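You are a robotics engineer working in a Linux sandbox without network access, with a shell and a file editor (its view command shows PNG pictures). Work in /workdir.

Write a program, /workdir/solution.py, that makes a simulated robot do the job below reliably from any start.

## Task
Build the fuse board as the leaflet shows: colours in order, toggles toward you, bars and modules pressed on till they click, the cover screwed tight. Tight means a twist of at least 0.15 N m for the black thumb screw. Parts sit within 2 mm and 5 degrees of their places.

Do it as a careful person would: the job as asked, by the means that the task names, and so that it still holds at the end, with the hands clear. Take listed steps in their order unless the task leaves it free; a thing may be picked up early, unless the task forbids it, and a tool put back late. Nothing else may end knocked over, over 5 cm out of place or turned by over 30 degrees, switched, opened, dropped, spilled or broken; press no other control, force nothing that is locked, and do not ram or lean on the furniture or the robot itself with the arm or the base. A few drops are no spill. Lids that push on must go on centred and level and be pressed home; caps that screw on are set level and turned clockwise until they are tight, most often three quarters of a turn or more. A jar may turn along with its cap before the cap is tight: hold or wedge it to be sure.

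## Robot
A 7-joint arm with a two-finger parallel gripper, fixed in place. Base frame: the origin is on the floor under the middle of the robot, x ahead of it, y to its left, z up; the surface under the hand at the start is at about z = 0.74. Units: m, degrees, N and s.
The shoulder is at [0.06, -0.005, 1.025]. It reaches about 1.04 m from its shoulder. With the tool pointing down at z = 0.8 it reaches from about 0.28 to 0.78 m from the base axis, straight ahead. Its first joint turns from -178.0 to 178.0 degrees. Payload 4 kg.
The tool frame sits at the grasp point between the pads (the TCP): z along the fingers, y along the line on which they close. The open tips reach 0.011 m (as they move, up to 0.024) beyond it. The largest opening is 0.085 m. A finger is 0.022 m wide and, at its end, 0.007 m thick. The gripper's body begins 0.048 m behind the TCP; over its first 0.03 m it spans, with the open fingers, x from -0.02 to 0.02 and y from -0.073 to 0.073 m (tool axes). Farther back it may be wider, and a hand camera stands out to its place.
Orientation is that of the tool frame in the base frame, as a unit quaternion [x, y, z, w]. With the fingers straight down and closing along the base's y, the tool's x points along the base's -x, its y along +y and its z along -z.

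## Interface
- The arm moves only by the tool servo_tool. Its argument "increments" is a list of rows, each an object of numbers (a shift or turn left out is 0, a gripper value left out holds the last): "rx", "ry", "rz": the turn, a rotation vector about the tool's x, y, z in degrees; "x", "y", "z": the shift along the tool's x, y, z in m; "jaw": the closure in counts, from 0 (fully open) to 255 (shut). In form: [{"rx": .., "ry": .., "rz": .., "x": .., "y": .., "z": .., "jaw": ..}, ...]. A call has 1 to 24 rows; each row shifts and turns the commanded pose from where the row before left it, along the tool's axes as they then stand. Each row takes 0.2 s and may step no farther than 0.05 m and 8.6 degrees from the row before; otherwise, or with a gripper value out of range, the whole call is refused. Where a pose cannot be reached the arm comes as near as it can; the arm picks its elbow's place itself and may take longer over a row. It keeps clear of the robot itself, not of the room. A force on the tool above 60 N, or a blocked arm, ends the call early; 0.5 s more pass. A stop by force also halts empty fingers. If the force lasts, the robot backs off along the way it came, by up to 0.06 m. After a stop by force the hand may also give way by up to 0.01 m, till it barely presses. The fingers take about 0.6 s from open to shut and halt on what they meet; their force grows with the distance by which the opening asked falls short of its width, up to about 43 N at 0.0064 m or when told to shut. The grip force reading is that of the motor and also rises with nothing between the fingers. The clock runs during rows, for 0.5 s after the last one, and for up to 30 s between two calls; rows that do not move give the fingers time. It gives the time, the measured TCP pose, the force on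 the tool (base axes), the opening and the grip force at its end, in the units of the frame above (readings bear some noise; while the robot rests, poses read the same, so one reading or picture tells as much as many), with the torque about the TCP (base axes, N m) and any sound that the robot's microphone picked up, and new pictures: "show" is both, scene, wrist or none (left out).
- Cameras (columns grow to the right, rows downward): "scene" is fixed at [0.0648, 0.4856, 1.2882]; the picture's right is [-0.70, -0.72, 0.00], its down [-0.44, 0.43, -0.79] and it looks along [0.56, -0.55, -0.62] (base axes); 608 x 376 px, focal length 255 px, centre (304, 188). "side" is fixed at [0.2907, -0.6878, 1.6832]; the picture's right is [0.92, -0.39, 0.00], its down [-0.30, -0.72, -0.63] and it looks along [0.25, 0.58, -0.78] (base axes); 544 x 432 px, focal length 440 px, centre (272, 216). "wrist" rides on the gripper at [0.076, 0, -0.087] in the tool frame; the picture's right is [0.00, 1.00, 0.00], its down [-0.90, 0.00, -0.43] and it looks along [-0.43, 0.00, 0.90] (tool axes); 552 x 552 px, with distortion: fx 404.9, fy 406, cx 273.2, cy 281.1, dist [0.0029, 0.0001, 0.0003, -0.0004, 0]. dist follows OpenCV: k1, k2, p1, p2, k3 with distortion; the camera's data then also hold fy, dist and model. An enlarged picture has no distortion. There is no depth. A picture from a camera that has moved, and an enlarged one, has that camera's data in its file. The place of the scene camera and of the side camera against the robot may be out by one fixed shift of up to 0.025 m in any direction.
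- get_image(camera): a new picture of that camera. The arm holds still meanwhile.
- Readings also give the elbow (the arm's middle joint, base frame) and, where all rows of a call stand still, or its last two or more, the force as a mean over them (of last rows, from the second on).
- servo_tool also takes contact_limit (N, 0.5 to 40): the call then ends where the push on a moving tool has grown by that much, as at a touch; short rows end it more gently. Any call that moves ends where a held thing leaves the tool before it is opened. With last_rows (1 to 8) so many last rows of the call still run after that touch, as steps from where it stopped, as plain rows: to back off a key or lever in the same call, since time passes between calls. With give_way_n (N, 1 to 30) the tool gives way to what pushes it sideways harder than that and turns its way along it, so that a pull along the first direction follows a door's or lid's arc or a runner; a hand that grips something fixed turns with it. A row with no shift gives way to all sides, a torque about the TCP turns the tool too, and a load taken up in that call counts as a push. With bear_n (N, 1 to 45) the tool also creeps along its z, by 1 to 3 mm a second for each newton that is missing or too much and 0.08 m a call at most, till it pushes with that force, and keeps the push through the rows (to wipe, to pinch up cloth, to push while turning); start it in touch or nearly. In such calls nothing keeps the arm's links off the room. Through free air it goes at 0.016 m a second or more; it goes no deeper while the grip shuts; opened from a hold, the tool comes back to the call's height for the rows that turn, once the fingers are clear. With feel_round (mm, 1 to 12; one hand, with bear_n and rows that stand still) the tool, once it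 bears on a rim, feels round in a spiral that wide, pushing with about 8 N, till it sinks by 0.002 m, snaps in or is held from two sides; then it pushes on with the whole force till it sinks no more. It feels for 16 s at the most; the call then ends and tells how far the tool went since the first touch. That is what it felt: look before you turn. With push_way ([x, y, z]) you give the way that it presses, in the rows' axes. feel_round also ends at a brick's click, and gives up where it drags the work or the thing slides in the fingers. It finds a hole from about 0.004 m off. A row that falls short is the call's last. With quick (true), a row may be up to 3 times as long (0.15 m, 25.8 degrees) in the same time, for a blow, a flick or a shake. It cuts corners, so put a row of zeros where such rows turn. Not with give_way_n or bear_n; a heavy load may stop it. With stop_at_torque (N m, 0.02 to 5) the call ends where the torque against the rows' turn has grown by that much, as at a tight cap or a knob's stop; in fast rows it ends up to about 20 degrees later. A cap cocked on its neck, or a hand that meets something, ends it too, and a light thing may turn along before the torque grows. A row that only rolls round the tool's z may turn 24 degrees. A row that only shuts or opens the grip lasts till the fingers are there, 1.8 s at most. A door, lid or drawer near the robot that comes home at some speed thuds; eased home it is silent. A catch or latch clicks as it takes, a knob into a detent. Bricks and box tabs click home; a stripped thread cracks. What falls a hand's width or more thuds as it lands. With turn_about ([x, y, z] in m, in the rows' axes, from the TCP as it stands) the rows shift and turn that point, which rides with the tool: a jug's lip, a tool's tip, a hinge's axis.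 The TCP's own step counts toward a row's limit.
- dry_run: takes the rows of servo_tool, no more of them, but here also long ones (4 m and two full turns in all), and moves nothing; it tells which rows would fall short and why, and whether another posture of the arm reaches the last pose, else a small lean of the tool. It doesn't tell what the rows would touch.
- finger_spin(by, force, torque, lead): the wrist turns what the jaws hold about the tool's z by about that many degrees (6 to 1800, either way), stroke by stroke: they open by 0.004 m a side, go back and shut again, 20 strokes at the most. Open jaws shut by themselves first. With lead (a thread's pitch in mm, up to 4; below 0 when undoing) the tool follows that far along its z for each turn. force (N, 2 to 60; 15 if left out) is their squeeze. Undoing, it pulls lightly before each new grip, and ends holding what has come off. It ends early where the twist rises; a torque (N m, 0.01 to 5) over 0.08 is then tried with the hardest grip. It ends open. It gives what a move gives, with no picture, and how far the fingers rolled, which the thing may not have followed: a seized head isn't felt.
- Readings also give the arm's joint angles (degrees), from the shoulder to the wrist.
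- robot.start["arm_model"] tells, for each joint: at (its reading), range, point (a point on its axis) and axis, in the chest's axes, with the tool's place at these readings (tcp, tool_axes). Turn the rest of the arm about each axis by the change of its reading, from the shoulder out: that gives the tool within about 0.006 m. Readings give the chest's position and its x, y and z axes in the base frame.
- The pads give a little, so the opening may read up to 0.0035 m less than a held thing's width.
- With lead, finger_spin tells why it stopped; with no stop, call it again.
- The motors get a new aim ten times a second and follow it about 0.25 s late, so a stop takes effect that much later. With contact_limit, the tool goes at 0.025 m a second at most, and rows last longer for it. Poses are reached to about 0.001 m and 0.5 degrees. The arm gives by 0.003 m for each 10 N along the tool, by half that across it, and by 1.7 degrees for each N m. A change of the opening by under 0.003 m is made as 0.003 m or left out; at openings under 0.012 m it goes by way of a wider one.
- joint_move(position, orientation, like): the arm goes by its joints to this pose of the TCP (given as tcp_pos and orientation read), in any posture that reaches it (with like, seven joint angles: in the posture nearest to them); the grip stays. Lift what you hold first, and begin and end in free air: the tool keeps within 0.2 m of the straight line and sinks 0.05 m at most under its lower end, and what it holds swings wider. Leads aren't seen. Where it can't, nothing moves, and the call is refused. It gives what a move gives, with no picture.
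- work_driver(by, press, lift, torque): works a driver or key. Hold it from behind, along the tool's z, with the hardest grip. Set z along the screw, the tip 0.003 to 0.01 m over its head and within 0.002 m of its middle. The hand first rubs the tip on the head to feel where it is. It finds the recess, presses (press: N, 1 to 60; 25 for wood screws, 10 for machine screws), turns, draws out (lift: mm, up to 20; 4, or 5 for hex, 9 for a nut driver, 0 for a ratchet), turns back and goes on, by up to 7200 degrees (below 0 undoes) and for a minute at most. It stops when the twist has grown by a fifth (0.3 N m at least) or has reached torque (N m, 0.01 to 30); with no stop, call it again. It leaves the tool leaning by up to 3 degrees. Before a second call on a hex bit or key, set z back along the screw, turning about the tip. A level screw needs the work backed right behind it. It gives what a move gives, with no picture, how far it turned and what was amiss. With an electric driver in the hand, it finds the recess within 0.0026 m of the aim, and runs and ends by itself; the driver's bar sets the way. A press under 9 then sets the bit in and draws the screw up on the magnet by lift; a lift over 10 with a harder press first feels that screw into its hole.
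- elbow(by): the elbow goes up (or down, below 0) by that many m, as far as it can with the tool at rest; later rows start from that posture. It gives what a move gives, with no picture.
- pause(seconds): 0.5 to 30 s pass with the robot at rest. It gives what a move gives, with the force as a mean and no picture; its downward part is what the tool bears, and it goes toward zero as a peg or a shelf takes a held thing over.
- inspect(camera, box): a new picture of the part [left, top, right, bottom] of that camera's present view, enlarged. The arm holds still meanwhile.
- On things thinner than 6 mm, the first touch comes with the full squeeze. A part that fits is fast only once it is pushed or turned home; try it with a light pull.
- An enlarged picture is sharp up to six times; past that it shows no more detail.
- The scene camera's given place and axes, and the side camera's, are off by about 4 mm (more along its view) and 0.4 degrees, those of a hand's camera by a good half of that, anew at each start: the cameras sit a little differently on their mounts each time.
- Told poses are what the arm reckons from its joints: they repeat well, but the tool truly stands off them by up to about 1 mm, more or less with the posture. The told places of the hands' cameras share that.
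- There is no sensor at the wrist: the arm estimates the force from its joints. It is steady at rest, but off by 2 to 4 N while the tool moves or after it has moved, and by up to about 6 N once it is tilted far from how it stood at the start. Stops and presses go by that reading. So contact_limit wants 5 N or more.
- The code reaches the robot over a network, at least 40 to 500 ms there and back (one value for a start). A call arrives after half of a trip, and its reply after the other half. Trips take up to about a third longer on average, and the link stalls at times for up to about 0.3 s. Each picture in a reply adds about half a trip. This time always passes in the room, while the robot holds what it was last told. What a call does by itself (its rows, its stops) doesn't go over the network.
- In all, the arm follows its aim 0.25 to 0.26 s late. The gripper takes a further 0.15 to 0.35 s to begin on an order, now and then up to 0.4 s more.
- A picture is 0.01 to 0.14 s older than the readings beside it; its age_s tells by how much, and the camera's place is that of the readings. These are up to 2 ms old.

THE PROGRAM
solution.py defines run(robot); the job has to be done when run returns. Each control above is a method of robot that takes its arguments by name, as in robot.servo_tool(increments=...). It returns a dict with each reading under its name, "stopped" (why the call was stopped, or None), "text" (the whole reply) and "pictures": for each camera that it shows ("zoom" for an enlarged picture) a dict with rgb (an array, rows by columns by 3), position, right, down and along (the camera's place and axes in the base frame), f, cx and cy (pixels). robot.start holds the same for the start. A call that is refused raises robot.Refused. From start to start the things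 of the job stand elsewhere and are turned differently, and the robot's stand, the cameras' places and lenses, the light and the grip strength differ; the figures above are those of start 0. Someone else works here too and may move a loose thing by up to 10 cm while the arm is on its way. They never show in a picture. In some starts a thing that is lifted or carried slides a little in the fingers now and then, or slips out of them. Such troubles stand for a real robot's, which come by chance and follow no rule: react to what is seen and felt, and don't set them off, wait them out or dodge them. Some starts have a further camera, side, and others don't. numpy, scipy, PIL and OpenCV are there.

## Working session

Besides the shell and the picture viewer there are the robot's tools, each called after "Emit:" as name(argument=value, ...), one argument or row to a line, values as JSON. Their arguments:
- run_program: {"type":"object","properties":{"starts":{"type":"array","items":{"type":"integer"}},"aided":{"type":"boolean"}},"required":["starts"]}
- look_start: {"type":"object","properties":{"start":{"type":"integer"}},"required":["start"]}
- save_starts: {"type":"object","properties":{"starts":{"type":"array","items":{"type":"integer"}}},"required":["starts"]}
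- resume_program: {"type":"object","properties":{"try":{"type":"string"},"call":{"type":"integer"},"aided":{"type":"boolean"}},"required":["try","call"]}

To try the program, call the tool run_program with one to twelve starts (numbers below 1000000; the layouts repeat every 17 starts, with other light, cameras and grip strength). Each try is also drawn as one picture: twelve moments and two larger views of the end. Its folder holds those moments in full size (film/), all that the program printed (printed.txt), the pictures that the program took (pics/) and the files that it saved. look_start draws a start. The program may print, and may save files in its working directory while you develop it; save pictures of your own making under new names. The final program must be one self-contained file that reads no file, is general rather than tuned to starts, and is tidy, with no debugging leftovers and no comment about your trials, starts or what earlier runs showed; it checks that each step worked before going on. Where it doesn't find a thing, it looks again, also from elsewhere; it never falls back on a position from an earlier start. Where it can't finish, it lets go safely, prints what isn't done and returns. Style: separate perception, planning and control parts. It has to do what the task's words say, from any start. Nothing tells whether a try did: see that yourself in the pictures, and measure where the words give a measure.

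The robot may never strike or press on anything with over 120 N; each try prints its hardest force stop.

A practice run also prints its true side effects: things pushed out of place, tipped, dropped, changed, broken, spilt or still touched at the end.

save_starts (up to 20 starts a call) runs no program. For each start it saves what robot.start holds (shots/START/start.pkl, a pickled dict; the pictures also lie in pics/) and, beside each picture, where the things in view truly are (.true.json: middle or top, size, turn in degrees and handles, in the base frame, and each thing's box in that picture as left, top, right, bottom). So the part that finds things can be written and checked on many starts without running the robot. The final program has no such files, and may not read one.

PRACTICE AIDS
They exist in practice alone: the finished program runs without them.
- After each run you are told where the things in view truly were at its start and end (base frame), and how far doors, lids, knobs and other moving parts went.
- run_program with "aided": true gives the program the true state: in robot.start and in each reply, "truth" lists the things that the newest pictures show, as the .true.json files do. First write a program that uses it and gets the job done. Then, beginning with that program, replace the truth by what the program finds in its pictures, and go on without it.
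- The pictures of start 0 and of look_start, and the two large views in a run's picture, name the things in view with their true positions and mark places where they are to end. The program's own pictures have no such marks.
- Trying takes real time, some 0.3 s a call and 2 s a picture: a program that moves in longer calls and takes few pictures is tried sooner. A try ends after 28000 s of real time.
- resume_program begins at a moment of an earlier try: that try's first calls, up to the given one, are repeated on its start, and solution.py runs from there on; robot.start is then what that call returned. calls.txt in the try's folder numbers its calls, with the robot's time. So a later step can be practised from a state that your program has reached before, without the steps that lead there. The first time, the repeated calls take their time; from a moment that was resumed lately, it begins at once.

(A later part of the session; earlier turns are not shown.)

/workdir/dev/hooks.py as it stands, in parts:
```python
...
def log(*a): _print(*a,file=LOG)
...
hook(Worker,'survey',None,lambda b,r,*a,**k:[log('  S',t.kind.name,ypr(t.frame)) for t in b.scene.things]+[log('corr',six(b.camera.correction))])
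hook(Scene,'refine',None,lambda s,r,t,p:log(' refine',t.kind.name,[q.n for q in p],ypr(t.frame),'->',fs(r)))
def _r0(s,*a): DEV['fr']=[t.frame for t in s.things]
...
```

Emit:
run_program(
  starts=[35,36,38,39,40,42,46,48],
)

```text
start 35: the program ran to its end; ended at 2208 s after 1150 calls; force stops 0; side effects: none; picture: runs/019_start35/film.png
truly, at the start (base frame, m): fuse board case middle [0.673, -0.137, 0.784], turned -8.0 degrees; black cable entry middle [0.604, -0.337, 0.762], turned -90.0 degrees; black cable entry middle [0.604, -0.401, 0.762], turned -90.0 degrees; black cable entry middle [0.604, -0.465, 0.762], turned -90.0 degrees; black cable entry middle [0.497, -0.291, 0.753], turned -83.0 degrees; white fuse board cover middle [0.734, -0.433, 0.776], turned -90.0 degrees; red isolator module middle [0.763, 0.281, 0.789], turned -94.0 degrees; teal leakage module middle [0.757, 0.207, 0.789], turned -94.0 degrees; black breaker module middle [0.646, 0.255, 0.789], turned -94.0 degrees; yellow breaker module middle [0.635, 0.114, 0.789], turned -94.0 degrees; blue breaker module middle [0.639, 0.161, 0.789], turned -94.0 degrees; orange breaker module middle [0.632, 0.067, 0.789], turned -94.0 degrees; purple breaker module middle [0.65, 0.301, 0.789], turned -94.0 degrees; green breaker module middle [0.643, 0.208, 0.789], turned -94.0 degrees; grey blank module middle [0.752, 0.139, 0.785], turned -94.0 degrees; grey blank module middle [0.778, 0.038, 0.758], turned -52.0 degrees
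truly, at the end (base frame, m): fuse board case middle [0.44, -0.12, 0.784], turned 0.0 degrees; black cable entry middle [0.47, -0.037, 0.781], turned 0.0 degrees; black cable entry middle [0.41, -0.037, 0.781], turned 0.0 degrees; black cable entry middle [0.53, -0.037, 0.781], turned 0.0 degrees; black cable entry middle [0.35, -0.037, 0.781], turned 0.0 degrees; white fuse board cover middle [0.439, -0.121, 0.821], turned 0.0 degrees; red isolator module middle [0.35, -0.143, 0.804], turned 0.0 degrees; teal leakage module middle [0.386, -0.142, 0.804], turned 0.0 degrees; black breaker module middle [0.413, -0.142, 0.804], turned 0.0 degrees; yellow breaker module middle [0.431, -0.142, 0.804], turned 0.0 degrees; blue breaker module middle [0.449, -0.142, 0.804], turned 0.0 degrees; orange breaker module middle [0.467, -0.142, 0.804], turned 0.0 degrees; purple breaker module middle [0.485, -0.142, 0.804], turned 0.0 degrees; green breaker module middle [0.503, -0.142, 0.803], turned 0.0 degrees; grey blank module middle [0.521, -0.142, 0.8], turned 0.0 degrees; grey blank module middle [0.539, -0.142, 0.8], turned 180.0 degrees
The fuse board is built. 16 setbacks

start 36: the program ran to its end; ended at 103 s after 49 calls; force stops 0; side effects: none; picture: runs/019_start36/film.png
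truly, at the start (base frame, m): fuse board case middle [0.561, -0.016, 0.784], turned -4.0 degrees; black cable entry middle [0.554, -0.237, 0.762], turned -90.0 degrees; black cable entry middle [0.554, -0.301, 0.762], turned -90.0 degrees; black cable entry middle [0.52, -0.177, 0.753], turned 21.0 degrees; black cable entry middle [0.492, -0.492, 0.753], turned 132.0 degrees; white fuse board cover middle [0.684, -0.333, 0.776], turned -90.0 degrees; red isolator module middle [0.784, 0.43, 0.764], turned 0.0 degrees; teal leakage module middle [0.718, 0.324, 0.789], turned -90.0 degrees; black breaker module middle [0.604, 0.363, 0.789], turned -90.0 degrees; yellow breaker module middle [0.604, 0.222, 0.789], turned -90.0 degrees; blue breaker module middle [0.604, 0.269, 0.789], turned -90.0 degrees; orange breaker module middle [0.604, 0.175, 0.789], turned -90.0 degrees; purple breaker module middle [0.604, 0.41, 0.789], turned -90.0 degrees; green breaker module middle [0.604, 0.316, 0.789], turned -90.0 degrees; grey blank module middle [0.718, 0.256, 0.785], turned -90.0 degrees; grey blank module middle [0.767, 0.151, 0.758], turned -48.0 degrees
truly, at the end (base frame, m): fuse board case middle [0.561, -0.016, 0.784], turned -4.0 degrees; black cable entry middle [0.554, -0.237, 0.762], turned -90.0 degrees; black cable entry middle [0.554, -0.301, 0.762], turned -90.0 degrees; black cable entry middle [0.52, -0.177, 0.753], turned 21.0 degrees; black cable entry middle [0.492, -0.492, 0.753], turned 132.0 degrees; white fuse board cover middle [0.684, -0.333, 0.776], turned -90.0 degrees; red isolator module middle [0.784, 0.43, 0.764], turned 0.0 degrees; teal leakage module middle [0.718, 0.324, 0.789], turned -90.0 degrees; black breaker module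 middle [0.604, 0.363, 0.789], turned -90.0 degrees; yellow breaker module middle [0.604, 0.222, 0.789], turned -90.0 degrees; blue breaker module middle [0.604, 0.269, 0.789], turned -90.0 degrees; orange breaker module middle [0.604, 0.175, 0.789], turned -90.0 degrees; purple breaker module middle [0.604, 0.41, 0.789], turned -90.0 degrees; green breaker module middle [0.604, 0.316, 0.789], turned -90.0 degrees; grey blank module middle [0.718, 0.256, 0.785], turned -90.0 degrees; grey blank module middle [0.767, 0.151, 0.758], turned -48.0 degrees
.things,DEV['fr']) if f is None or t.frame is None or not np.allclose(f,t.frame)]))
                                                          ^^^
AttributeError: 'Picture' object has no attribute 'n'

start 38: the program ran to its end; ended at 1618 s after 851 calls; force stops 0; side effects: none; picture: runs/019_start38/film.png
truly, at the start (base frame, m): fuse board case middle [0.52, -0.04, 0.784], turned -3.0 degrees; black cable entry middle [0.558, -0.292, 0.762], turned -90.0 degrees; black cable entry middle [0.584, -0.21, 0.753], turned 53.0 degrees; black cable entry middle [0.517, -0.253, 0.762], turned 72.0 degrees; black cable entry middle [0.571, -0.525, 0.762], turned 28.0 degrees; white fuse board cover middle [0.688, -0.388, 0.776], turned -90.0 degrees; red isolator module middle [0.794, 0.347, 0.763], turned 0.0 degrees; teal leakage module middle [0.718, 0.274, 0.789], turned -90.0 degrees; black breaker module middle [0.604, 0.313, 0.789], turned -90.0 degrees; yellow breaker module middle [0.604, 0.172, 0.789], turned -90.0 degrees; blue breaker module middle [0.604, 0.219, 0.789], turned -90.0 degrees; orange breaker module middle [0.604, 0.125, 0.789], turned -90.0 degrees; purple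 breaker module middle [0.604, 0.36, 0.789], turned -90.0 degrees; green breaker module middle [0.604, 0.266, 0.789], turned -90.0 degrees; grey blank module middle [0.767, 0.217, 0.758], turned -1.0 degrees; grey blank module middle [0.702, 0.105, 0.758], turned -93.0 degrees
truly, at the end (base frame, m): fuse board case middle [0.51, -0.08, 0.784], turned -90.0 degrees; black cable entry middle [0.592, -0.05, 0.781], turned -90.0 degrees; black cable entry middle [0.592, -0.17, 0.781], turned -90.0 degrees; black cable entry middle [0.593, 0.01, 0.781], turned -90.0 degrees; black cable entry middle [0.592, -0.11, 0.781], turned 90.0 degrees; white fuse board cover middle [0.688, -0.388, 0.776], turned -90.0 degrees; red isolator module middle [0.488, 0.01, 0.804], turned -90.0 degrees; teal leakage module middle [0.488, -0.026, 0.804], turned -90.0 degrees; black breaker module middle [0.488, -0.053, 0.804], turned -90.0 degrees; yellow breaker module middle [0.488, -0.071, 0.804], turned -90.0 degrees; blue breaker module middle [0.488, -0.089, 0.804], turned -90.0 degrees; orange breaker module middle [0.488, -0.107, 0.804], turned -90.0 degrees; purple breaker module middle [0.488, -0.125, 0.804], turned -90.0 degrees; green breaker module middle [0.488, -0.143, 0.804], turned -90.0 degrees; grey blank module middle [0.32, 0.202, 0.749], turned 100.0 degrees; grey blank module middle [0.488, -0.164, 0.799], turned -90.0 degrees
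Not done: fit the blank; fit the blank; fit the comb; fit the cover; fit the thu 4 setbacks

start 39: the program ran to its end; ended at 1668 s after 849 calls; force stops 0; side effects: none; picture: runs/019_start39/film.png
truly, at the start (base frame, m): fuse board case middle [0.555, 0.03, 0.784], turned -90.0 degrees; black cable entry middle [0.482, -0.131, 0.752], turned -180.0 degrees; black cable entry middle [0.504, -0.251, 0.762], turned -90.0 degrees; black cable entry middle [0.504, -0.315, 0.762], turned -90.0 degrees; black cable entry middle [0.504, -0.379, 0.762], turned -90.0 degrees; white fuse board cover middle [0.634, -0.283, 0.776], turned -90.0 degrees; red isolator module middle [0.668, 0.448, 0.789], turned -90.0 degrees; teal leakage module middle [0.668, 0.374, 0.789], turned -90.0 degrees; black breaker module middle [0.554, 0.413, 0.789], turned -90.0 degrees; yellow breaker module middle [0.554, 0.272, 0.789], turned -90.0 degrees; blue breaker module middle [0.554, 0.319, 0.789], turned -90.0 degrees; orange breaker module middle [0.554, 0.225, 0.789], turned -90.0 degrees; purple breaker module middle [0.554, 0.46, 0.789], turned -90.0 degrees; green breaker module middle [0.554, 0.366, 0.789], turned -90.0 degrees; grey blank module middle [0.715, 0.32, 0.758], turned 15.0 degrees; grey blank module middle [0.67, 0.221, 0.784], turned -97.0 degrees
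truly, at the end (base frame, m): fuse board case middle [0.555, 0.03, 0.784], turned -90.0 degrees; black cable entry middle [0.637, -0.06, 0.781], turned 90.0 degrees; black cable entry middle [0.637, 0.0, 0.781], turned 90.0 degrees; black cable entry middle [0.637, 0.12, 0.781], turned 90.0 degrees; black cable entry middle [0.637, 0.06, 0.781], turned -90.0 degrees; white fuse board cover middle [0.634, -0.283, 0.776], turned -90.0 degrees; red isolator module middle [0.533, 0.119, 0.804], turned -90.0 degrees; teal leakage module middle [0.533, 0.084, 0.804], turned -90.0 degrees; black breaker module middle [0.533, 0.056, 0.804], turned -90.0 degrees; yellow breaker module middle [0.533, 0.039, 0.804], turned -90.0 degrees; blue breaker module middle [0.533, 0.021, 0.804], turned -90.0 degrees; orange breaker module middle [0.533, 0.003, 0.804], turned -90.0 degrees; purple breaker module middle [0.533, -0.015, 0.804], turned -90.0 degrees; green breaker module middle [0.533, -0.033, 0.804], turned -90.0 degrees; grey blank module middle [0.32, 0.001, 0.749], turned 0.0 degrees; grey blank module middle [0.532, -0.053, 0.799], turned 90.0 degrees
Not done: fit the blank; fit the blank; fit the comb; fit the cover; fit the thu 9 setbacks

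start 40: the program ran to its end; ended at 2187 s after 1094 calls; force stops 0; side effects: none; picture: runs/019_start40/film.png
truly, at the start (base frame, m): fuse board case middle [0.586, -0.113, 0.784], turned 6.0 degrees; black cable entry middle [0.601, -0.253, 0.762], turned 22.0 degrees; black cable entry middle [0.604, -0.351, 0.762], turned -90.0 degrees; black cable entry middle [0.604, -0.415, 0.762], turned -90.0 degrees; black cable entry middle [0.604, -0.479, 0.762], turned -90.0 degrees; white fuse board cover middle [0.734, -0.383, 0.776], turned -90.0 degrees; red isolator module middle [0.768, 0.348, 0.789], turned -90.0 degrees; teal leakage module middle [0.768, 0.274, 0.789], turned -90.0 degrees; black breaker module middle [0.654, 0.313, 0.789], turned -90.0 degrees; yellow breaker module middle [0.654, 0.172, 0.789], turned -90.0 degrees; blue breaker module middle [0.654, 0.219, 0.789], turned -90.0 degrees; orange breaker module middle [0.654, 0.125, 0.789], turned -90.0 degrees; purple breaker module middle [0.654, 0.36, 0.789], turned -90.0 degrees; green breaker module middle [0.654, 0.266, 0.789], turned -90.0 degrees; grey blank module middle [0.768, 0.206, 0.785], turned -90.0 degrees; grey blank module middle [0.808, 0.084, 0.755], turned -84.0 degrees
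truly, at the end (base frame, m): fuse board case middle [0.499, -0.072, 0.784], turned -90.0 degrees; black cable entry middle [0.581, 0.019, 0.781], turned 90.0 degrees; black cable entry middle [0.582, -0.161, 0.781], turned 90.0 degrees; black cable entry middle [0.582, -0.101, 0.781], turned -90.0 degrees; black cable entry middle [0.581, -0.041, 0.781], turned 90.0 degrees; white fuse board cover middle [0.499, -0.072, 0.821], turned -90.0 degrees; red isolator module middle [0.477, 0.019, 0.804], turned -90.0 degrees; teal leakage module middle [0.477, -0.017, 0.804], turned -90.0 degrees; black breaker module middle [0.477, -0.045, 0.804], turned -90.0 degrees; yellow breaker module middle [0.477, -0.063, 0.804], turned -90.0 degrees; blue breaker module middle [0.477, -0.081, 0.804], turned -90.0 degrees; orange breaker module middle [0.477, -0.099, 0.804], turned -90.0 degrees; purple breaker module middle [0.478, -0.117, 0.804], turned -90.0 degrees; green breaker module middle [0.478, -0.135, 0.804], turned -90.0 degrees; grey blank module middle [0.477, -0.153, 0.8], turned -90.0 degrees; grey blank module middle [0.477, -0.171, 0.8], turned -90.0 degrees
The fuse board is built. 10 setbacks

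start 42: the program ran to its end; ended at 1896 s after 907 calls; force stops 0; side effects: none; picture: runs/019_start42/film.png
truly, at the start (base frame, m): fuse board case middle [0.605, -0.02, 0.784], turned -90.0 degrees; black cable entry middle [0.554, -0.237, 0.762], turned -90.0 degrees; black cable entry middle [0.554, -0.301, 0.762], turned -90.0 degrees; black cable entry middle [0.554, -0.365, 0.762], turned -90.0 degrees; black cable entry middle [0.554, -0.429, 0.762], turned -90.0 degrees; white fuse board cover middle [0.684, -0.333, 0.776], turned -90.0 degrees; red isolator module middle [0.718, 0.398, 0.789], turned -90.0 degrees; teal leakage module middle [0.718, 0.324, 0.789], turned -90.0 degrees; black breaker module middle [0.604, 0.363, 0.789], turned -90.0 degrees; yellow breaker module middle [0.604, 0.222, 0.789], turned -90.0 degrees; blue breaker module middle [0.604, 0.269, 0.789], turned -90.0 degrees; orange breaker module middle [0.604, 0.175, 0.789], turned -90.0 degrees; purple breaker module middle [0.604, 0.41, 0.789], turned -90.0 degrees; green breaker module middle [0.604, 0.316, 0.789], turned -90.0 degrees; grey blank module middle [0.712, 0.148, 0.758], turned -90.0 degrees; grey blank module middle [0.768, 0.255, 0.758], turned 4.0 degrees
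truly, at the end (base frame, m): fuse board case middle [0.51, -0.02, 0.784], turned -90.0 degrees; black cable entry middle [0.593, -0.111, 0.781], turned 90.0 degrees; black cable entry middle [0.593, -0.051, 0.781], turned -90.0 degrees; black cable entry middle [0.593, 0.009, 0.781], turned 90.0 degrees; black cable entry middle [0.593, 0.069, 0.781], turned 90.0 degrees; white fuse board cover middle [0.511, -0.02, 0.821], turned -90.0 degrees; red isolator module middle [0.488, 0.07, 0.804], turned -90.0 degrees; teal leakage module middle [0.488, 0.034, 0.803], turned -90.0 degrees; black breaker module middle [0.489, 0.007, 0.804], turned -90.0 degrees; yellow breaker module middle [0.489, -0.011, 0.804], turned -90.0 degrees; blue breaker module middle [0.489, -0.029, 0.804], turned -90.0 degrees; orange breaker module middle [0.489, -0.047, 0.803], turned -90.0 degrees; purple breaker module middle [0.489, -0.065, 0.803], turned -90.0 degrees; green breaker module middle [0.488, -0.083, 0.804], turned -90.0 degrees; grey blank module middle [0.488, -0.102, 0.8], turned -90.0 degrees; grey blank module middle [0.488, -0.119, 0.8], turned 90.0 degrees
The fuse board is built. 4 setbacks

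start 46: the program ran to its end; ended at 1861 s after 937 calls; force stops 0; side effects: none; picture: runs/019_start46/film.png
truly, at the start (base frame, m): fuse board case middle [0.609, -0.144, 0.784], turned -5.0 degrees; black cable entry middle [0.554, -0.337, 0.762], turned -90.0 degrees; black cable entry middle [0.554, -0.401, 0.762], turned -90.0 degrees; black cable entry middle [0.554, -0.465, 0.762], turned -90.0 degrees; black cable entry middle [0.554, -0.529, 0.762], turned -90.0 degrees; white fuse board cover middle [0.684, -0.433, 0.776], turned -90.0 degrees; red isolator module middle [0.718, 0.298, 0.789], turned -90.0 degrees; teal leakage module middle [0.718, 0.224, 0.789], turned -90.0 degrees; black breaker module middle [0.604, 0.263, 0.789], turned -90.0 degrees; yellow breaker module middle [0.604, 0.122, 0.789], turned -90.0 degrees; blue breaker module middle [0.604, 0.169, 0.789], turned -90.0 degrees; orange breaker module middle [0.604, 0.075, 0.789], turned -90.0 degrees; purple breaker module middle [0.604, 0.31, 0.789], turned -90.0 degrees; green breaker module middle [0.604, 0.216, 0.789], turned -90.0 degrees; grey blank module middle [0.775, 0.166, 0.757], turned 0.0 degrees; grey blank module middle [0.718, 0.1, 0.785], turned -90.0 degrees
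truly, at the end (base frame, m): fuse board case middle [0.51, -0.128, 0.784], turned -90.0 degrees; black cable entry middle [0.593, -0.219, 0.781], turned 90.0 degrees; black cable entry middle [0.592, -0.039, 0.781], turned 90.0 degrees; black cable entry middle [0.592, -0.158, 0.781], turned 90.0 degrees; black cable entry middle [0.592, -0.099, 0.781], turned 90.0 degrees; white fuse board cover middle [0.51, -0.128, 0.821], turned -90.0 degrees; red isolator module middle [0.487, -0.038, 0.804], turned -90.0 degrees; teal leakage module middle [0.488, -0.075, 0.803], turned -90.0 degrees; black breaker module middle [0.488, -0.102, 0.804], turned -90.0 degrees; yellow breaker module middle [0.488, -0.12, 0.804], turned -90.0 degrees; blue breaker module middle [0.488, -0.137, 0.804], turned -90.0 degrees; orange breaker module middle [0.488, -0.155, 0.804], turned -90.0 degrees; purple breaker module middle [0.488, -0.173, 0.804], turned -90.0 degrees; green breaker module middle [0.488, -0.191, 0.804], turned -90.0 degrees; grey blank module middle [0.488, -0.227, 0.8], turned -90.0 degrees; grey blank module middle [0.488, -0.21, 0.8], turned -90.0 degrees
The fuse board is built. 7 setbacks

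start 48: the program ran to its end; ended at 100 s after 49 calls; force stops 0; side effects: none; picture: runs/019_start48/film.png
truly, at the start (base frame, m): fuse board case middle [0.515, -0.16, 0.784], turned -90.0 degrees; black cable entry middle [0.507, -0.387, 0.762], turned -91.0 degrees; black cable entry middle [0.643, -0.3, 0.753], turned 50.0 degrees; black cable entry middle [0.505, -0.515, 0.762], turned -91.0 degrees; black cable entry middle [0.52, -0.619, 0.762], turned -68.0 degrees; white fuse board cover middle [0.635, -0.485, 0.776], turned -91.0 degrees; red isolator module middle [0.668, 0.248, 0.789], turned -90.0 degrees; teal leakage module middle [0.668, 0.174, 0.789], turned -90.0 degrees; black breaker module middle [0.554, 0.213, 0.789], turned -90.0 degrees; yellow breaker module middle [0.554, 0.072, 0.789], turned -90.0 degrees; blue breaker module middle [0.554, 0.119, 0.789], turned -90.0 degrees; orange breaker module middle [0.554, 0.025, 0.789], turned -90.0 degrees; purple breaker module middle [0.554, 0.26, 0.789], turned -90.0 degrees; green breaker module middle [0.554, 0.166, 0.789], turned -90.0 degrees; grey blank module middle [0.683, 0.292, 0.779], turned 102.0 degrees; grey blank module middle [0.734, 0.083, 0.755], turned 0.0 degrees
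truly, at the end (base frame, m): fuse board case middle [0.515, -0.16, 0.784], turned -90.0 degrees; black cable entry middle [0.507, -0.387, 0.762], turned -91.0 degrees; black cable entry middle [0.643, -0.3, 0.753], turned 50.0 degrees; black cable entry middle [0.505, -0.515, 0.762], turned -91.0 degrees; black cable entry middle [0.52, -0.619, 0.762], turned -68.0 degrees; white fuse board cover middle [0.635, -0.485, 0.776], turned -91.0 degrees; red isolator module middle [0.668, 0.248, 0.789], turned -90.0 degrees; teal leakage module middle [0.668, 0.174, 0.789], turned -90.0 degrees; black breaker module middle [0.554, 0.213, 0.789], turned -90.0 degrees; yellow breaker module middle [0.554, 0.072, 0.789], turned -90.0 degrees; blue breaker module middle [0.554, 0.119, 0.789], turned -90.0 degrees; orange breaker module middle [0.554, 0.025, 0.789], turned -90.0 degrees; purple breaker module middle [0.554, 0.26, 0.789], turned -90.0 degrees; green breaker module middle [0.554, 0.166, 0.789], turned -90.0 degrees; grey blank module middle [0.683, 0.292, 0.779], turned 102.0 degrees; grey blank module middle [0.734, 0.083, 0.755], turned 0.0 degrees
.things,DEV['fr']) if f is None or t.frame is None or not np.allclose(f,t.frame)]))
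                                                          ^^^
AttributeError: 'Picture' object has no attribute 'n'
```

```bash
cd /workdir && sed -i 's/\[q.n for q in p\]/[getattr(q,"n",0) for q in p]/g' dev/hooks.py && for s in 35 38 39 40 42 46; do echo "--- $s"; grep -E '^(!!|END)' runs/019_start$s/log.txt | cut -c1-150; done
```

```text
--- 35
!! #40 Could not stand the case facing the robot yet: there is no clear way.
!! #63 Could not stand the case facing the robot yet: there is no clear way.
!! #85 Could not stand the case facing the robot yet: there is no clear way.
!! #107 Could not stand the case facing the robot yet: there is no clear way.
!! #158 Could not fit the green bar yet: it is not where it was.
!! #366 Could not fit the teal leakage module yet: it slid in the fingers.
!! #378 Could not fit the teal leakage module yet: it slid in the fingers.
!! #474 Could not fit the blue breaker yet: it slid in the fingers.
!! #526 Could not fit the purple breaker yet: it slid in the fingers.
!! #687 Could not fit the comb yet: it slipped out of the fingers.
!! #741 Could not fit the comb yet: the robot refused a move (it found no way there; nothing moved).
!! #759 Could not fit the comb yet: it slid in the fingers.
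!! #788 Could not fit the comb yet: it does not go in.
!! #817 Could not fit the comb yet: the arm fell short.
!! #825 Could not fit the comb yet: it is not where it was.
!! #917 Could not fit the cover yet: it slid in the fingers.
!! #1150 The fuse board is built.
END calls 1150 t 2207.8 cpu 97 pics 255 MB 213
--- 38
!! #113 Could not fit the green bar yet: it is not where it was.
!! #439 Could not fit the yellow breaker yet: it slipped out of the fingers.
!! #619 Could not fit the blank yet: it slid in the fingers.
!! #671 Could not fit the blank yet: it does not sit right.
!! #851 Not done: fit the blank; fit the blank; fit the comb; fit the cover; fit the thumb screw; fit the thumb screw; tighten the thumb screw; tighte
END calls 851 t 1617.7 cpu 88 pics 213 MB 210
--- 39
!! #73 Could not fit the green bar yet: the fingers did not get hold of it.
!! #98 Could not fit the green bar yet: it slid in the fingers.
!! #319 Could not fit the teal leakage module yet: it slipped out of the fingers.
!! #417 Could not fit the black breaker yet: it does not sit right.
!! #429 Could not fit the black breaker yet: there is no clear way.
!! #618 Could not fit the blank yet: it slid in the fingers.
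!! #622 Could not fit the blank yet: it slid in the fingers.
!! #650 Could not fit the blank yet: the fingers cannot get on top of it.
!! #667 Could not fit the blank yet: there is no clear way.
!! #849 Not done: fit the blank; fit the blank; fit the comb; fit the cover; fit the thumb screw; fit the thumb screw; tighten the thumb screw; tighte
END calls 849 t 1668.4 cpu 78 pics 201 MB 214
--- 40
!! #446 Could not fit the orange breaker yet: it does not sit right.
!! #458 Could not fit the orange breaker yet: there is no clear way.
!! #608 Could not fit the blank yet: it does not sit right.
!! #620 Could not fit the blank yet: it slid in the fingers.
!! #620 Could not fit the blank yet: there is no clear way.
!! #645 Could not fit the blank yet: it slid in the fingers.
!! #664 Could not fit the blank yet: it slid in the fingers.
!! #701 Could not fit the blank yet: it does not sit right.
!! #714 Could not fit the blank yet: there is no clear way.
!! #814 Could not fit the comb yet: it is not where it was.
!! #1094 The fuse board is built.
END calls 1094 t 2186.3 cpu 85 pics 234 MB 211
--- 42
!! #177 Could not fit the cable entry yet: it does not sit in the fingers as it should.
!! #505 Could not fit the blank yet: it slid in the fingers.
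!! #699 Could not fit the thumb screw yet: it is not where it was.
!! #718 Could not fit the thumb screw yet: it is not where it was.
!! #907 The fuse board is built.
END calls 907 t 1895.8 cpu 85 pics 209 MB 241
--- 46
!! #41 Could not stand the case facing the robot yet: it slipped out of the fingers.
!! #96 Could not fit the blue bar yet: it slid in the fingers.
!! #567 Could not fit the blank yet: it does not sit right.
!! #579 Could not fit the blank yet: there is no clear way.
!! #602 Could not fit the blank yet: it slipped out of the fingers.
!! #615 Could not fit the blank yet: it slid in the fingers.
!! #744 Could not fit the cover yet: it slid in the fingers.
!! #937 The fuse board is built.
END calls 937 t 1860.6 cpu 79 pics 208 MB 214
```

View /workdir/runs/019_start42/film.png

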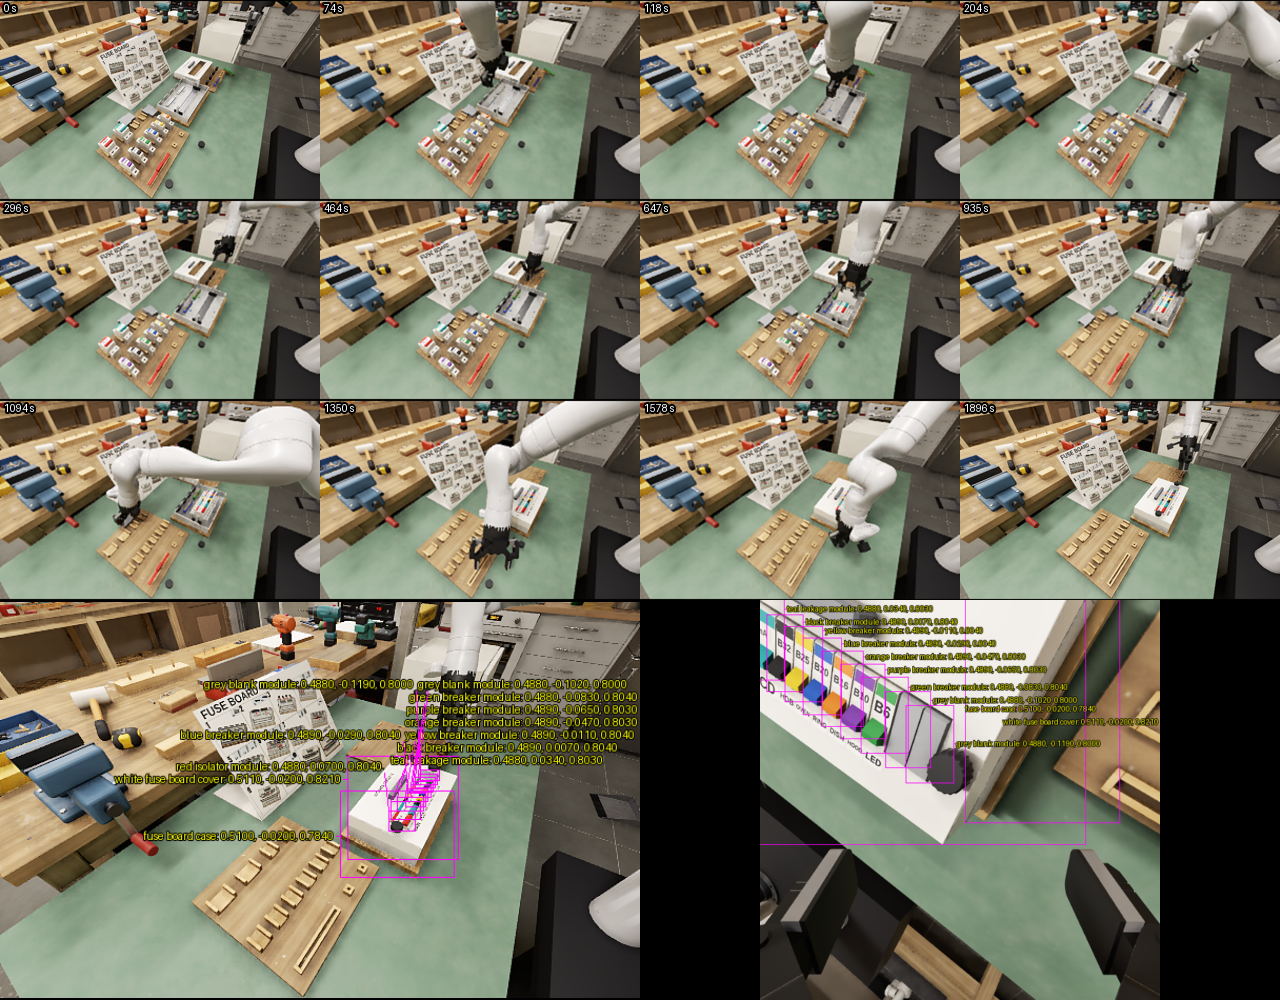

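```bash
cd /workdir && cat > dev/lg.sh <<'EOF'
#!/bin/bash
# lg.sh run from to [width]
f=$(ls -d /workdir/runs/$1*)/log.txt
awk -v a=$2 -v b=$3 '{ if (match($0,/^   #[0-9]+/)) n=substr($0,5,RLENGTH-4)+0; if (n>=a && n<=b) print }' $f | sed -e 's/  */ /g' -e 's/\[ /[/g' -e 's/ \]/]/g' -e 's/ q\[[^]]*\]//' | cut -c1-${4:-190}
EOF
chmod +x dev/lg.sh; dev/lg.sh 019_start35 24 45; dev/lg.sh 019_start35 108 122
```

```text
 #24 40s se11 [420.2 0.7 949.9] e0.7/0.4 F [0.2 0.3 -0.9] w45.2 
 #25 40s se1 [420.4 0.7 949.8] e0.8/0.3 F [0.2 0.4 -0.8] w45.2 
 S case [674.1 -137.6 740.3 -7.6 -0.1 -0.]
 S module tray [642.1 184.4 739.7 -94.5 0. -0.]
 S cover tray [604.7 -433.7 740.3 -89.9 -0.1 -0.]
 S cover [734.9 -433.9 750.2 -90. -0.1 0.1]
 S leaflet [857.4 -164.3 740.4 -89.8 0. -0.]
 S comb [429.3 259.1 744. 46. -0.4 91.5]
 S red isolator [764.3 281.4 749.1 -94.6 0. -0.2]
 S teal leakage module [758.2 206.9 750.3 -94.4 -0. 0.1]
 S black breaker [647.5 254.9 749.5 -94.5 -0.2 -0.4]
 S yellow breaker [636.7 113.8 749.8 -94.4 -0.1 0.1]
 S blue breaker [640.9 161.1 749.5 -94.5 -0.1 0.3]
 S orange breaker [633.1 66.9 749.6 -94.4 -0.1 0.2]
 S purple breaker [651.6 302.1 749.9 -94.4 -0. 0.]
 S green breaker [643.6 208.1 749.7 -94.6 -0. -0.4]
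 S blue bar [555.3 -328.2 758.5 59.5 2.2 -0.9]
 S green bar [475.5 -503. 760.7 17.3 11.9 -124.]
 S blank [752.8 139.1 749.8 -94.5 -0. -0.2]
 S blank [749.5 20.7 758.2 -3.5 89.3 -33.6]
 S cable entry [604.6 -337.8 749.2 -89.6 0. -0.1]
 S cable entry [604.5 -402.1 749.5 -89.8 -0.1 -0.3]
 S cable entry [604.6 -466.1 749.7 -89.9 0. -0.2]
 S cable entry [497.7 -292.1 740.3 96.1 0.1 -0.2]
 S thumb screw [553.1 105.9 761. 175.4 -14. 89.4]
 S thumb screw [502.2 54.4 752.9 -169.4 -4.6 3.1]
corr [1.8 2.1 3.3 0.2 -0. 0.2]
== 1 stand the case facing the robot call 26 t 40.5 cpu 22 pics 12
 #27 64s se12 [689.8 -29.2 962.2] e1.1/0.1 F [-0.9 -0.1 -0.7] w85.3 
 #29 69s se18 [651.9 -218.6 975.3] e1.0/0.2 F [0.1 3.9 -0.4] w85.3 
 #31 73s se17 [561.2 -191.9 951.1] e0.8/0.1 F [0.7 0.2 -0.9] w85.3 
 refine case [28, 30, 32] [674.1 -137.6 740.3 -7.6 -0.1 -0.] -> [672.8 -137.2 739.7 -7.6 -0.1 -0.] sight2.9 agr0.82 new0.76 sup0.68 mk1.00
 pick case [0. -22. 48.2 0. 0. 180.] w35 c1.0 lean0
 #33 80s se24 [668.7 -158.6 951.4] e0.9/0.3 F [0.5 0.2 -0.5] w51.2 
 #34 82s se8 [670.1 -158.5 822.8] e0.5/0.4 F [0.8 -1.6 -0.4] w51.2 
 last_look 35 True sight0.52 agr0.57 sup0.68
 #36 83s se2 cont=12 [669.9 -158.3 814.1] e0.7/0.3 F [-0.3 0.5 0.4] w51.2 
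 #37 84s se4 cont=8.0 [670.5 -158.1 801.] e0.7/0.3 F [-1. 0.3 -2.2] w51.2 
 #38 86s se4 cont=8.0 [669.7 -158.8 788.3] e0.6/0.5 F [0.7 1.4 0.] w51.2 
 #39 88s se1 [669.6 -159.1 788.4] e0.5/0.1 F [-0.2 -0.9 1.1] w34.8 
 #40 89s se2 [670.2 -158.5 799.9] e0.9/0.3 F [0.1 1.7 -16.3] w34.8 
 put_down [520. -120. 740. -90. 0. 0.] lean0
!! #40 Could not stand the case facing the robot yet: there is no clear way.
 #41 93s se10 [669.7 -158.7 905.8] e0.7/0.3 F [-1.7 0. -14.6] w34.8 
 put_down [440. -120. 740. 0. 0. 0.] lean0
 #42 97s se19 [440.1 -141.1 802.2] e2.1/0.2 F [1.2 0.6 -14.3] w34.8 
 #43 99s se1 [439.3 -142.6 798.8] e1.8/0.1 F [-0.4 1.3 -12.9] w34.8 
 #44 100s se3 cont=10 [439.7 -142.4 790.5] e2.0/0.1 F [-0.2 0.5 -11.8] w34.8 
 #45 102s se14 cont=6 [439.7 -142.6 788.4] e6.9/0.2 F [0.4 1.9 -14.7] w34.8 TOUCH 
 #108 226s se10 [440.7 -142.8 903.9] e0.4/0.1 F [-1.1 0.2 -13.4] w34.8 
 put_down [440. -120. 740. 0. 0. 0.] lean0
 #109 229s se10 [439.8 -142.2 799.3] e0.8/0.2 F [-1.4 1.1 -14.4] w34.8 
 #110 230s se2 cont=10 [439.6 -142.5 791.7] e0.8/0.2 F [0. 1.5 -13.7] w34.8 
 #111 232s se14 cont=6 [440.3 -142.4 787.8] e6.8/0.2 F [1.2 0.3 -12.] w34.8 TOUCH 
 #112 233s se1 [440.6 -142.5 788.1] e0.4/0.1 F [-0.8 -2.1 -0.7] w50.8 
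 #113 234s se4 [439.4 -142.4 823.4] e1.0/0.1 F [0.5 0.9 -0.4] w50.8 
 #114 236s se8 [439.5 -141.5 867.1] e1.1/0.1 F [0.2 1.4 -1.4] w50.8 
 #115 238s se8 [501.4 -166.7 978.3] e1.6/0.4 F [-1. 2.9 0.5] w85.3 
 #117 242s se17 [402.9 -24.4 966.] e1.3/0.5 F [-0.2 0.4 -0.7] w85.3 
 #119 248s se24 [356.5 -139.6 956.1] e1.0/0.3 F [0.7 0.5 -2.7] w85.3 
 #120 250s se10 [327.9 -175.8 951.5] e2.0/0.4 F [0.9 0.5 -0.7] w85.3 
 #121 251s se1 [329.4 -177.5 951.1] e0.5/0.3 F [0.2 1.3 -0.1] w85.3 
 refine case [116, 118, 122] [440.1 -120.4 739.8 0.2 0. 0.] -> [440.5 -120.2 739.5 0.2 0. 0.] sight2.8 agr0.83 new0.78 sup0.65 mk1.00
== 2 fit the blue bar call 122 t 251.3 cpu 29 pics 31
```

```bash
cd /workdir && dev/lg.sh 019_start38 590 720
```

```text
 #591 1129s se2 cont=12 [703.9 102.2 800.7] e1.2/0.1 F [1.1 0.4 0.6] w79.9 
 #592 1131s se4 cont=8.0 [703.3 101.8 787.3] e1.3/0.2 F [-0.6 1.6 0.2] w79.9 
 #593 1132s se4 cont=8.0 [704.4 102.3 774.5] e1.4/0.4 F [-0.2 0.9 -1.] w79.9 
 #594 1134s se1 [704.3 102.3 774.6] e1.5/0.3 F [0.5 0.8 -0.9] w64.1 
 #595 1136s se6 cont=20 [704.1 102.4 804.5] e1.6/0.4 F [1.7 0.4 -3.7] w64.1 
 hold 596 [-1.3 0.1 -0.6 0.3 0.5 0.] sup0.67 agr0.72
 put_down [287.1 -412. 748.8 -160. -90. 0.] lean1
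 #597 1141s se24 [476.7 -325.4 880.] e1.9/0.5 F [1.2 2.1 -1.6] w64.1 
 #598 1145s se14 [322.1 -401.2 793.6] e2.4/0.3 F [0.3 1.5 -0.2] w64.1 
 #599 1146s se1 [324. -400.4 796.2] e1.0/0.4 F [2.4 1.5 -1.4] w64.1 
 hold 600 [0.1 0. 0.2 0.2 -0.5 -0.] sup0.64 agr0.71
 #601 1148s se7 cont=10 [324. -400.1 769.6] e0.7/0.6 F [-1.2 1.2 -1.8] w64.1 
 #602 1150s se14 cont=6 [324.1 -400.4 765.8] e7.2/0.5 F [-0.3 -1.1 0.8] w64.1 TOUCH 
 #603 1151s se1 [324.1 -400.5 765.8] e0.1/0.0 F [-0.2 -1.3 0.4] w79.9 
 #604 1152s se4 [323.1 -400.5 801.1] e1.2/0.2 F [1.7 1.1 -2.3] w79.9 
 #605 1155s se9 [324.2 -400.6 867.6] e0.5/0.2 F [1.3 1.4 -4.4] w79.9 
 #606 1157s se8 [319.5 -415. 851.6] e0.8/0.4 F [0. 0.8 -1.8] w85.0 
 #608 1162s se20 [315.3 -379. 850.3] e0.7/0.2 F [0.6 0.9 -1.2] w85.0 
 refine blank [607, 609] [287.7 -411.8 748.8 -127.8 -89.6 -32.] -> [287.5 -412.3 747.9 30.1 -89.7 170.3] sight2.0 agr0.78 new0.73 sup0.64 mk1.00
 pick blank [18.4 0. 38.6 180. -45. 180.] w54 c1.0 lean45
 #610 1166s se12 [347.5 -390.4 790.4] e0.6/0.5 F [0. 0.8 -2.4] w69.8 
 last_look 611 True sight1.00 agr0.68 sup0.69
 #612 1167s se2 cont=12 [340.1 -392.3 784.8] e0.7/0.3 F [-0.2 1.7 -1.9] w69.8 
 #613 1168s se4 cont=8.0 [331.5 -395.8 775.] e0.6/0.3 F [1.3 3.1 -1.7] w69.8 
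 #614 1170s se4 cont=8.0 [322.8 -398.6 766.6] e0.7/0.5 F [1.3 0.5 -1.9] w69.8 
 #615 1172s se1 [323.5 -398.9 766.8] e0.5/0.4 F [-0.1 2.9 -2.6] w54.0 
 #616 1174s se7 cont=20 [323.3 -398.8 796.5] e0.4/0.4 F [0.9 0.8 -4.] w54.0 
 hold 617 [-0.5 0.1 -1.6 -0. 0.7 0.3] sup0.75 agr0.73
 put_down [320. -480. 740. -160. 0. 0.] lean44
 #618 1178s se16 [303.6 -486.1 808.4] e0.5/0.3 F [1.8 0. 1.8] w54.0 
 hold 619 [-2.1 0.1 3.8 0.1 -1.1 0.1] sup0.66 agr0.65
!! #619 Could not fit the blank yet: it slid in the fingers.
 put_down [320. -480. 740. 40. 0. 0.] lean45
 #620 1183s se24 [323.8 -474.2 810.8] e0.3/0.6 F [1.1 1.7 -3.] w54.0 
 #621 1186s se13 [335.5 -467.9 812.] e1.2/0.5 F [1. 0.3 -2.3] w54.0 
 hold 622 [-0.1 -0. 0.1 0.1 -0. 0.] sup0.63 agr0.67
 #623 1189s se7 cont=10 [334.2 -467.9 785.8] e0.5/0.4 F [0.1 2.5 -0.8] w54.0 
 #624 1192s se14 cont=6 [334.6 -468.1 778.] e2.8/0.3 F [1.3 3. 1.1] w54.0 TOUCH 
 #625 1193s se1 [334.6 -468.2 778.] e0.1/0.0 F [1.1 2.5 0.1] w69.8 
 #626 1194s se4 [353.2 -451.6 802.6] e0.8/0.0 F [0.8 0.7 -2.9] w69.8 
 #627 1197s se9 [353.7 -451.8 872.5] e0.7/0.0 F [1.1 0.5 -3.7] w69.8 
 #628 1200s se13 [307.4 -482. 873.7] e1.0/0.4 F [0.7 -0.9 -1.6] w85.0 
 #630 1205s se22 [348.3 -442.4 863.7] e1.0/0.2 F [0.9 2.8 -1.2] w85.0 
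 refine blank [629, 631] [320. -480. 735.9 39.9 0.2 0.1] -> [319.5 -481.3 738.5 39.6 0. -0.1] sight2.0 agr0.78 new0.66 sup0.62 mk1.00
 pick blank [5.2 0. 66.4 0. 0. 180.] w45 c0.4 lean0
 #632 1211s se19 [323. -476.9 839.6] e1.1/0.4 F [1.5 1.9 -2.4] w60.8 
 last_look 633 True sight1.00 agr0.74 sup0.60
 #634 1212s se2 cont=12 [323.3 -476.9 830.5] e0.6/0.4 F [1. 2.1 0.3] w60.8 
 #635 1213s se4 cont=8.0 [323.2 -476.2 817.] e1.1/0.4 F [0. 1.7 -1.4] w60.8 
 #636 1215s se4 cont=8.0 [323.7 -477. 805.2] e0.6/0.3 F [1.7 1.9 -0.2] w60.8 
 #637 1216s se1 [323.7 -477. 805.2] e0.6/0.4 F [1.6 2. -0.1] w44.6 
 #638 1218s se6 cont=20 [323.5 -476.7 835.4] e0.9/0.4 F [1. 1.1 -4.] w44.6 
 hold 639 [-1.7 0. 0.6 -0.1 1.2 -0.1] sup0.61 agr0.73
 #640 1224s se24 [474.4 -227.7 922.1] e2.1/0.2 F [-0.5 0.6 -1.] w44.6 
 #641 1226s se9 [485.4 -167.4 912.4] e1.7/0.5 F [0.8 -1.3 -0.5] w44.6 
 hold 642 [-0.1 -0.4 0.2 0.1 0.1 0.1] sup0.69 agr0.73
 line_up [0.8 0.1 0.5 -0. -0.1 -0.] lean1 sight0.25 agr0.37 sup0.66
 #643 1227s se1 cont=10 [484.8 -168.1 909.] e2.1/0.4 rel[-1.5 -1.3 77.9] F [0.3 0.3 -0.1] w44.6 
 #644 1228s se1 cont=8.0 [484.8 -168.1 905.6] e1.0/0.5 rel[-1.5 -1.3 74.5] F [-0.5 1.5 -1.2] w44.6 
 #645 1229s se1 cont=8.0 [485.5 -169. 902.] e1.7/0.8 rel[-0.6 -0.7 70.9] F [-1. 3. -0.5] w44.6 
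 #646 1234s se24 cont=7 [486.9 -169.9 831.6] e0.6/0.6 rel[0.7 0.3 0.5] F [2.6 1.7 1.4] w44.6 
 #647 1235s se2 cont=7 [487.2 -169.4 829.7] e3.6/0.4 rel[0.2 0.6 -1.4] F [1.8 2. 6.4] w44.6 
 #648 1237s se8 bear=28 [487.5 -169.4 829.4] e3.3/0.5 rel[0.2 0.9 -1.7] F [-3.3 4.2 27.1] w44.6 
 #649 1239s se8 bear=40 [487.7 -169.1 828.7] e0.8/0.3 rel[-0.1 1.1 -2.4] F [-4.1 6.7 40.5] w44.6 
 #650 1243s se17 [485.4 -169.5 892.7] e20.6/0.3 rel[-0. -0.8 61.6] F [-0.6 1.1 -4.] w44.6 
 #651 1245s se4 [486.6 -169.2 912.8] e0.7/0.2 rel[-0.4 0.5 81.7] F [1. 0.8 -2.5] w44.6 
 hold 652 [-0.2 -0.1 -1.3 -0.2 0.6 -0.] sup0.67 agr0.74
 line_up [0.8 0.2 0.8 -0. -0.1 -0.1] lean2 sight0.26 agr0.39 sup0.63
 #653 1246s se2 cont=10 [486.6 -169.1 907.6] e0.6/0.4 rel[-0.8 0.6 77.5] F [-0.7 0. 0.6] w44.6 
 #654 1246s se1 cont=8.0 [486.4 -169.3 904.7] e0.4/0.4 rel[-0.6 0.3 74.6] F [-0.5 -0.4 -1.3] w44.6 
 #655 1247s se1 cont=8.0 [486.7 -169.3 900.5] e0.3/0.0 rel[-0.6 0.6 70.4] F [1.1 1.2 0.6] w44.6 
 #656 1253s se24 cont=7 [487.2 -169.8 830.8] e0.8/0.0 rel[0.3 0.7 0.7] F [0.1 1.1 0.8] w44.6 
 #657 1254s se2 cont=7 [487.6 -169.7 828.8] e3.5/0.4 rel[0.2 1.1 -1.3] F [-1.9 2.1 5.9] w44.6 
 #658 1256s se8 bear=28 [487.9 -169.9 828.8] e3.7/0.5 rel[0.4 1.4 -1.3] F [-7.1 4.7 27.8] w44.6 
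 #659 1258s se8 bear=40 [488.1 -170.2 828.7] e0.4/0.2 rel[0.7 1.6 -1.4] F [-9.9 5.9 39.6] w44.6 
 #660 1260s se5 bear=2 [487.8 -169.9 828.9] e0.5/0.3 rel[0.4 1.3 -1.2] F [0.4 1.8 1.7] w44.6 
 #661 1261s se1 [487.8 -169.9 828.8] e0.1/0.0 rel[0.4 1.3 -1.3] F [0.4 1.8 1.2] w60.8 
 #662 1262s se4 [486.9 -170.7 863.5] e0.9/0.0 rel[1. 0.6 33.4] F [1. 2. -1.9] w60.8 
 #663 1264s se8 [487.4 -170.9 868.] e0.4/0.0 rel[1.2 1.1 37.9] F [0.3 1.2 -2.2] w60.8 
 glance 664 [4. 0.1 0.5 -0.2 -4. -0.1] sight1.00 agr0.69 sup0.56 sight0.23 agr0.38 sup0.56
 #665 1267s se8 [499.6 -175.1 899.6] e1.1/0.2 rel[5.2 13.5 69.5] F [0.3 0.7 -2.3] w85.3 
 #667 1271s se20 [526.5 -148.1 892.8] e0.9/0.3 rel[-21.8 40.3 62.4] F [-0.6 0.9 -1.8] w85.3 
 #669 1277s se24 [470.2 -133.9 895.8] e0.5/0.3 rel[-35.9 -16. 65.6] F [2. 0.2 -0.9] w85.3 
 #670 1278s se3 [465.9 -132.9 896.1] e0.2/0.4 rel[-36.9 -20.3 66.] F [1.8 0.7 -1.] w85.3 
 refine blank [666, 668, 671] [487.2 -161.2 763.3 -90.1 0.3 0.4] -> [486.6 -164.9 763.6 -89.9 0.1 -0.2] sight3.0 agr0.81 new0.13 sup0.65 mk1.00
!! #671 Could not fit the blank yet: it does not sit right.
 #672 1284s se24 [753.1 210.3 859.4] e1.6/0.3 rel[-380.4 266.1 25.5] F [1.6 -0.2 0.] w85.3 
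 #674 1290s se24 [726.1 255.3 842.9] e2.0/0.1 rel[-425.2 238.9 8.9] F [1.4 -1.1 -0.9] w85.3 
 #675 1290s se2 [725. 256.5 843.3] e1.2/0.6 rel[-426.4 237.8 9.3] F [0.1 0.6 -0.5] w85.3 
 refine blank [673, 676] [764.4 182.7 758.2 -2.2 89.4 -87.] -> [763.5 181.5 756.8 -85.9 89.8 -170.7] sight2.0 agr0.77 new0.70 sup0.64 mk1.00
 blocker None
 #677 1293s se4 [725. 255.2 841.8] e2.0/0.6 rel[-425.1 237.8 7.8] F [1.5 -0.7 -0.9] w85.3 
 #679 1297s se18 [726.7 181.7 845.9] e1.6/0.3 rel[-351.7 239.6 12.3] F [1.6 0.9 -1.3] w85.3 
 refine blank [678, 680] [763.5 181.5 756.8 -85.9 89.8 -170.7] -> [763.8 181.7 757.5 -165.4 89.9 109.9] sight2.0 agr0.78 new0.72 sup0.67 mk1.00
 pick blank [-18.8 2.5 38. -105. 0. -90.] w64 c0.9 lean15
 #681 1300s se11 [756.9 219.5 808.4] e2.3/0.3 F [0.8 0. -1.2] w80.3 
 #682 1301s se1 [755.9 220.8 811.3] e1.2/0.2 F [1. -0.2 -1.6] w80.3 
 last_look 683 True sight1.00 agr0.74 sup0.85
 #684 1302s se2 cont=12 [758.2 220.8 802.9] e0.9/0.3 F [0. 1.2 0.9] w80.3 
 #685 1304s se4 cont=8.0 [761.5 220.3 790.8] e0.9/0.3 F [0.9 0.3 -0.5] w80.3 
 #686 1305s se4 cont=8.0 [765.5 220.4 777.2] e1.0/0.4 F [1. 0.4 0.9] w80.3 
 #687 1306s se1 [765.5 220.5 777.3] e1.2/0.4 F [1. 0.3 0.9] w64.1 
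 #688 1308s se6 cont=20 [765.2 220.6 807.7] e1.5/0.4 F [1.2 1.7 -2.2] w64.1 
 put_down [287.1 188. 748.8 20. 90. 0.] lean15
 #689 1314s se24 [322.2 202.2 885.5] e2.5/0.5 F [1.3 1.2 -2.3] w64.1 
 #690 1316s se6 [322.6 202.6 799.9] e2.0/0.5 F [0.1 1.8 0.5] w64.1 
 #691 1316s se1 [322.1 203.2 797.7] e0.4/0.4 F [0.7 0.2 -0.1] w64.1 
 #692 1318s se7 cont=10 [322. 203.2 771.6] e0.4/0.4 F [-0.8 1.1 0.6] w64.1 
 #693 1320s se14 cont=6 [321.6 203. 768.2] e7.2/0.4 F [1.5 0.2 -0.3] w64.1 TOUCH 
 #694 1322s se1 [321.7 203. 768.2] e0.1/0.0 F [2. 0.3 -1.1] w79.9 
 #695 1323s se4 [319. 212.2 802.3] e0.8/0.2 F [0.7 0.3 -1.1] w79.9 
 #696 1326s se9 [318.5 211. 870.7] e1.2/0.2 F [0.9 1.1 -2.8] w79.9 
 #697 1328s se9 [323.5 187.7 852.6] e0.6/0.3 F [1.8 2.4 0.4] w85.0 
 #699 1333s se20 [310.3 224.7 849.7] e0.2/0.6 F [0.7 -0.7 -2.6] w85.0 
 refine blank [698, 700] [286.6 188. 749.1 -99.1 89.6 -118.9] -> [286.5 187.4 748. -156.2 89.6 -176.2] sight2.0 agr0.79 new0.76 sup0.65 mk1.00
 blocker None
 #701 1337s se4 [310.6 224.7 849.] e1.0/0.6 F [1.1 -0.5 -1.1] w85.0 
 #703 1341s se16 [347.3 166.5 842.2] e0.1/0.4 F [-1. 2.2 -0.6] w85.0 
 refine blank [702, 704] [286.5 187.4 748. -156.2 89.6 -176.2] -> [286.4 188. 748. -150. 89.5 -170.] sight2.0 agr0.79 new0.74 sup0.64 mk1.00
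 pick blank [-18.6 0. 32. 180. -90. 0.] w54 c0.6 lean0
 #705 1344s se13 [316.8 199.9 801.5] e0.8/0.3 F [1. 0.2 -0.3] w69.8 
 last_look 706 True sight1.00 agr0.72 sup0.70
 #707 1345s se2 cont=12 [316.9 199.1 793.1] e0.3/0.3 F [-0.2 1.2 -1.4] w69.8 
 #708 1347s se4 cont=8.0 [317.3 199.5 779.9] e0.7/0.3 F [1.2 0.1 0.1] w69.8 
 #709 1348s se4 cont=8.0 [316.5 197.9 766.7] e0.6/0.5 F [0.7 0.9 -1.3] w69.8 
 #710 1350s se1 [316.7 198.7 767.1] e0.4/0.5 F [0.8 2.9 -1.2] w54.0 
 #711 1352s se7 cont=20 [317.5 198.8 797.1] e1.1/0.5 F [-0.2 0.7 -2.1] w54.0 
 put_down [302.5 -430.3 748.8 60. 90. 0.] lean0
 #712 1357s se24 [441.7 -197.8 882.4] e1.1/0.2 F [1.8 2.8 -2.3] w54.0 
 #713 1361s se15 [317.5 -402.4 795.2] e2.7/0.6 F [0. 0.4 1.1] w54.0 
 #714 1362s se1 [319.2 -402.6 798.7] e1.1/0.3 F [0.9 1.9 -0.8] w54.0 
 #715 1364s se7 cont=10 [318.7 -402.5 771.9] e0.4/0.4 F [-0.9 0.2 0.4] w54.0 
 #716 1367s se14 cont=6 [319.2 -402.6 766.8] e6.1/0.5 F [0.1 -0.3 -0.2] w54.0 TOUCH 
 #717 1368s se1 [319.2 -402.6 766.8] e0.0/0.0 F [0.1 -0.5 -0.3] w69.8 
 #718 1369s se4 [318.8 -402.2 802.1] e0.7/0.1 F [0. 0.9 -3.2] w69.8 
 #719 1372s se9 [319. -402.7 866.9] e0.3/0.3 F [0.5 0.4 -3.8] w69.8 
 #720 1374s se7 [338.1 -394. 850.6] e0.5/0.6 F [-0.7 0.8 -1.7] w85.0 
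```

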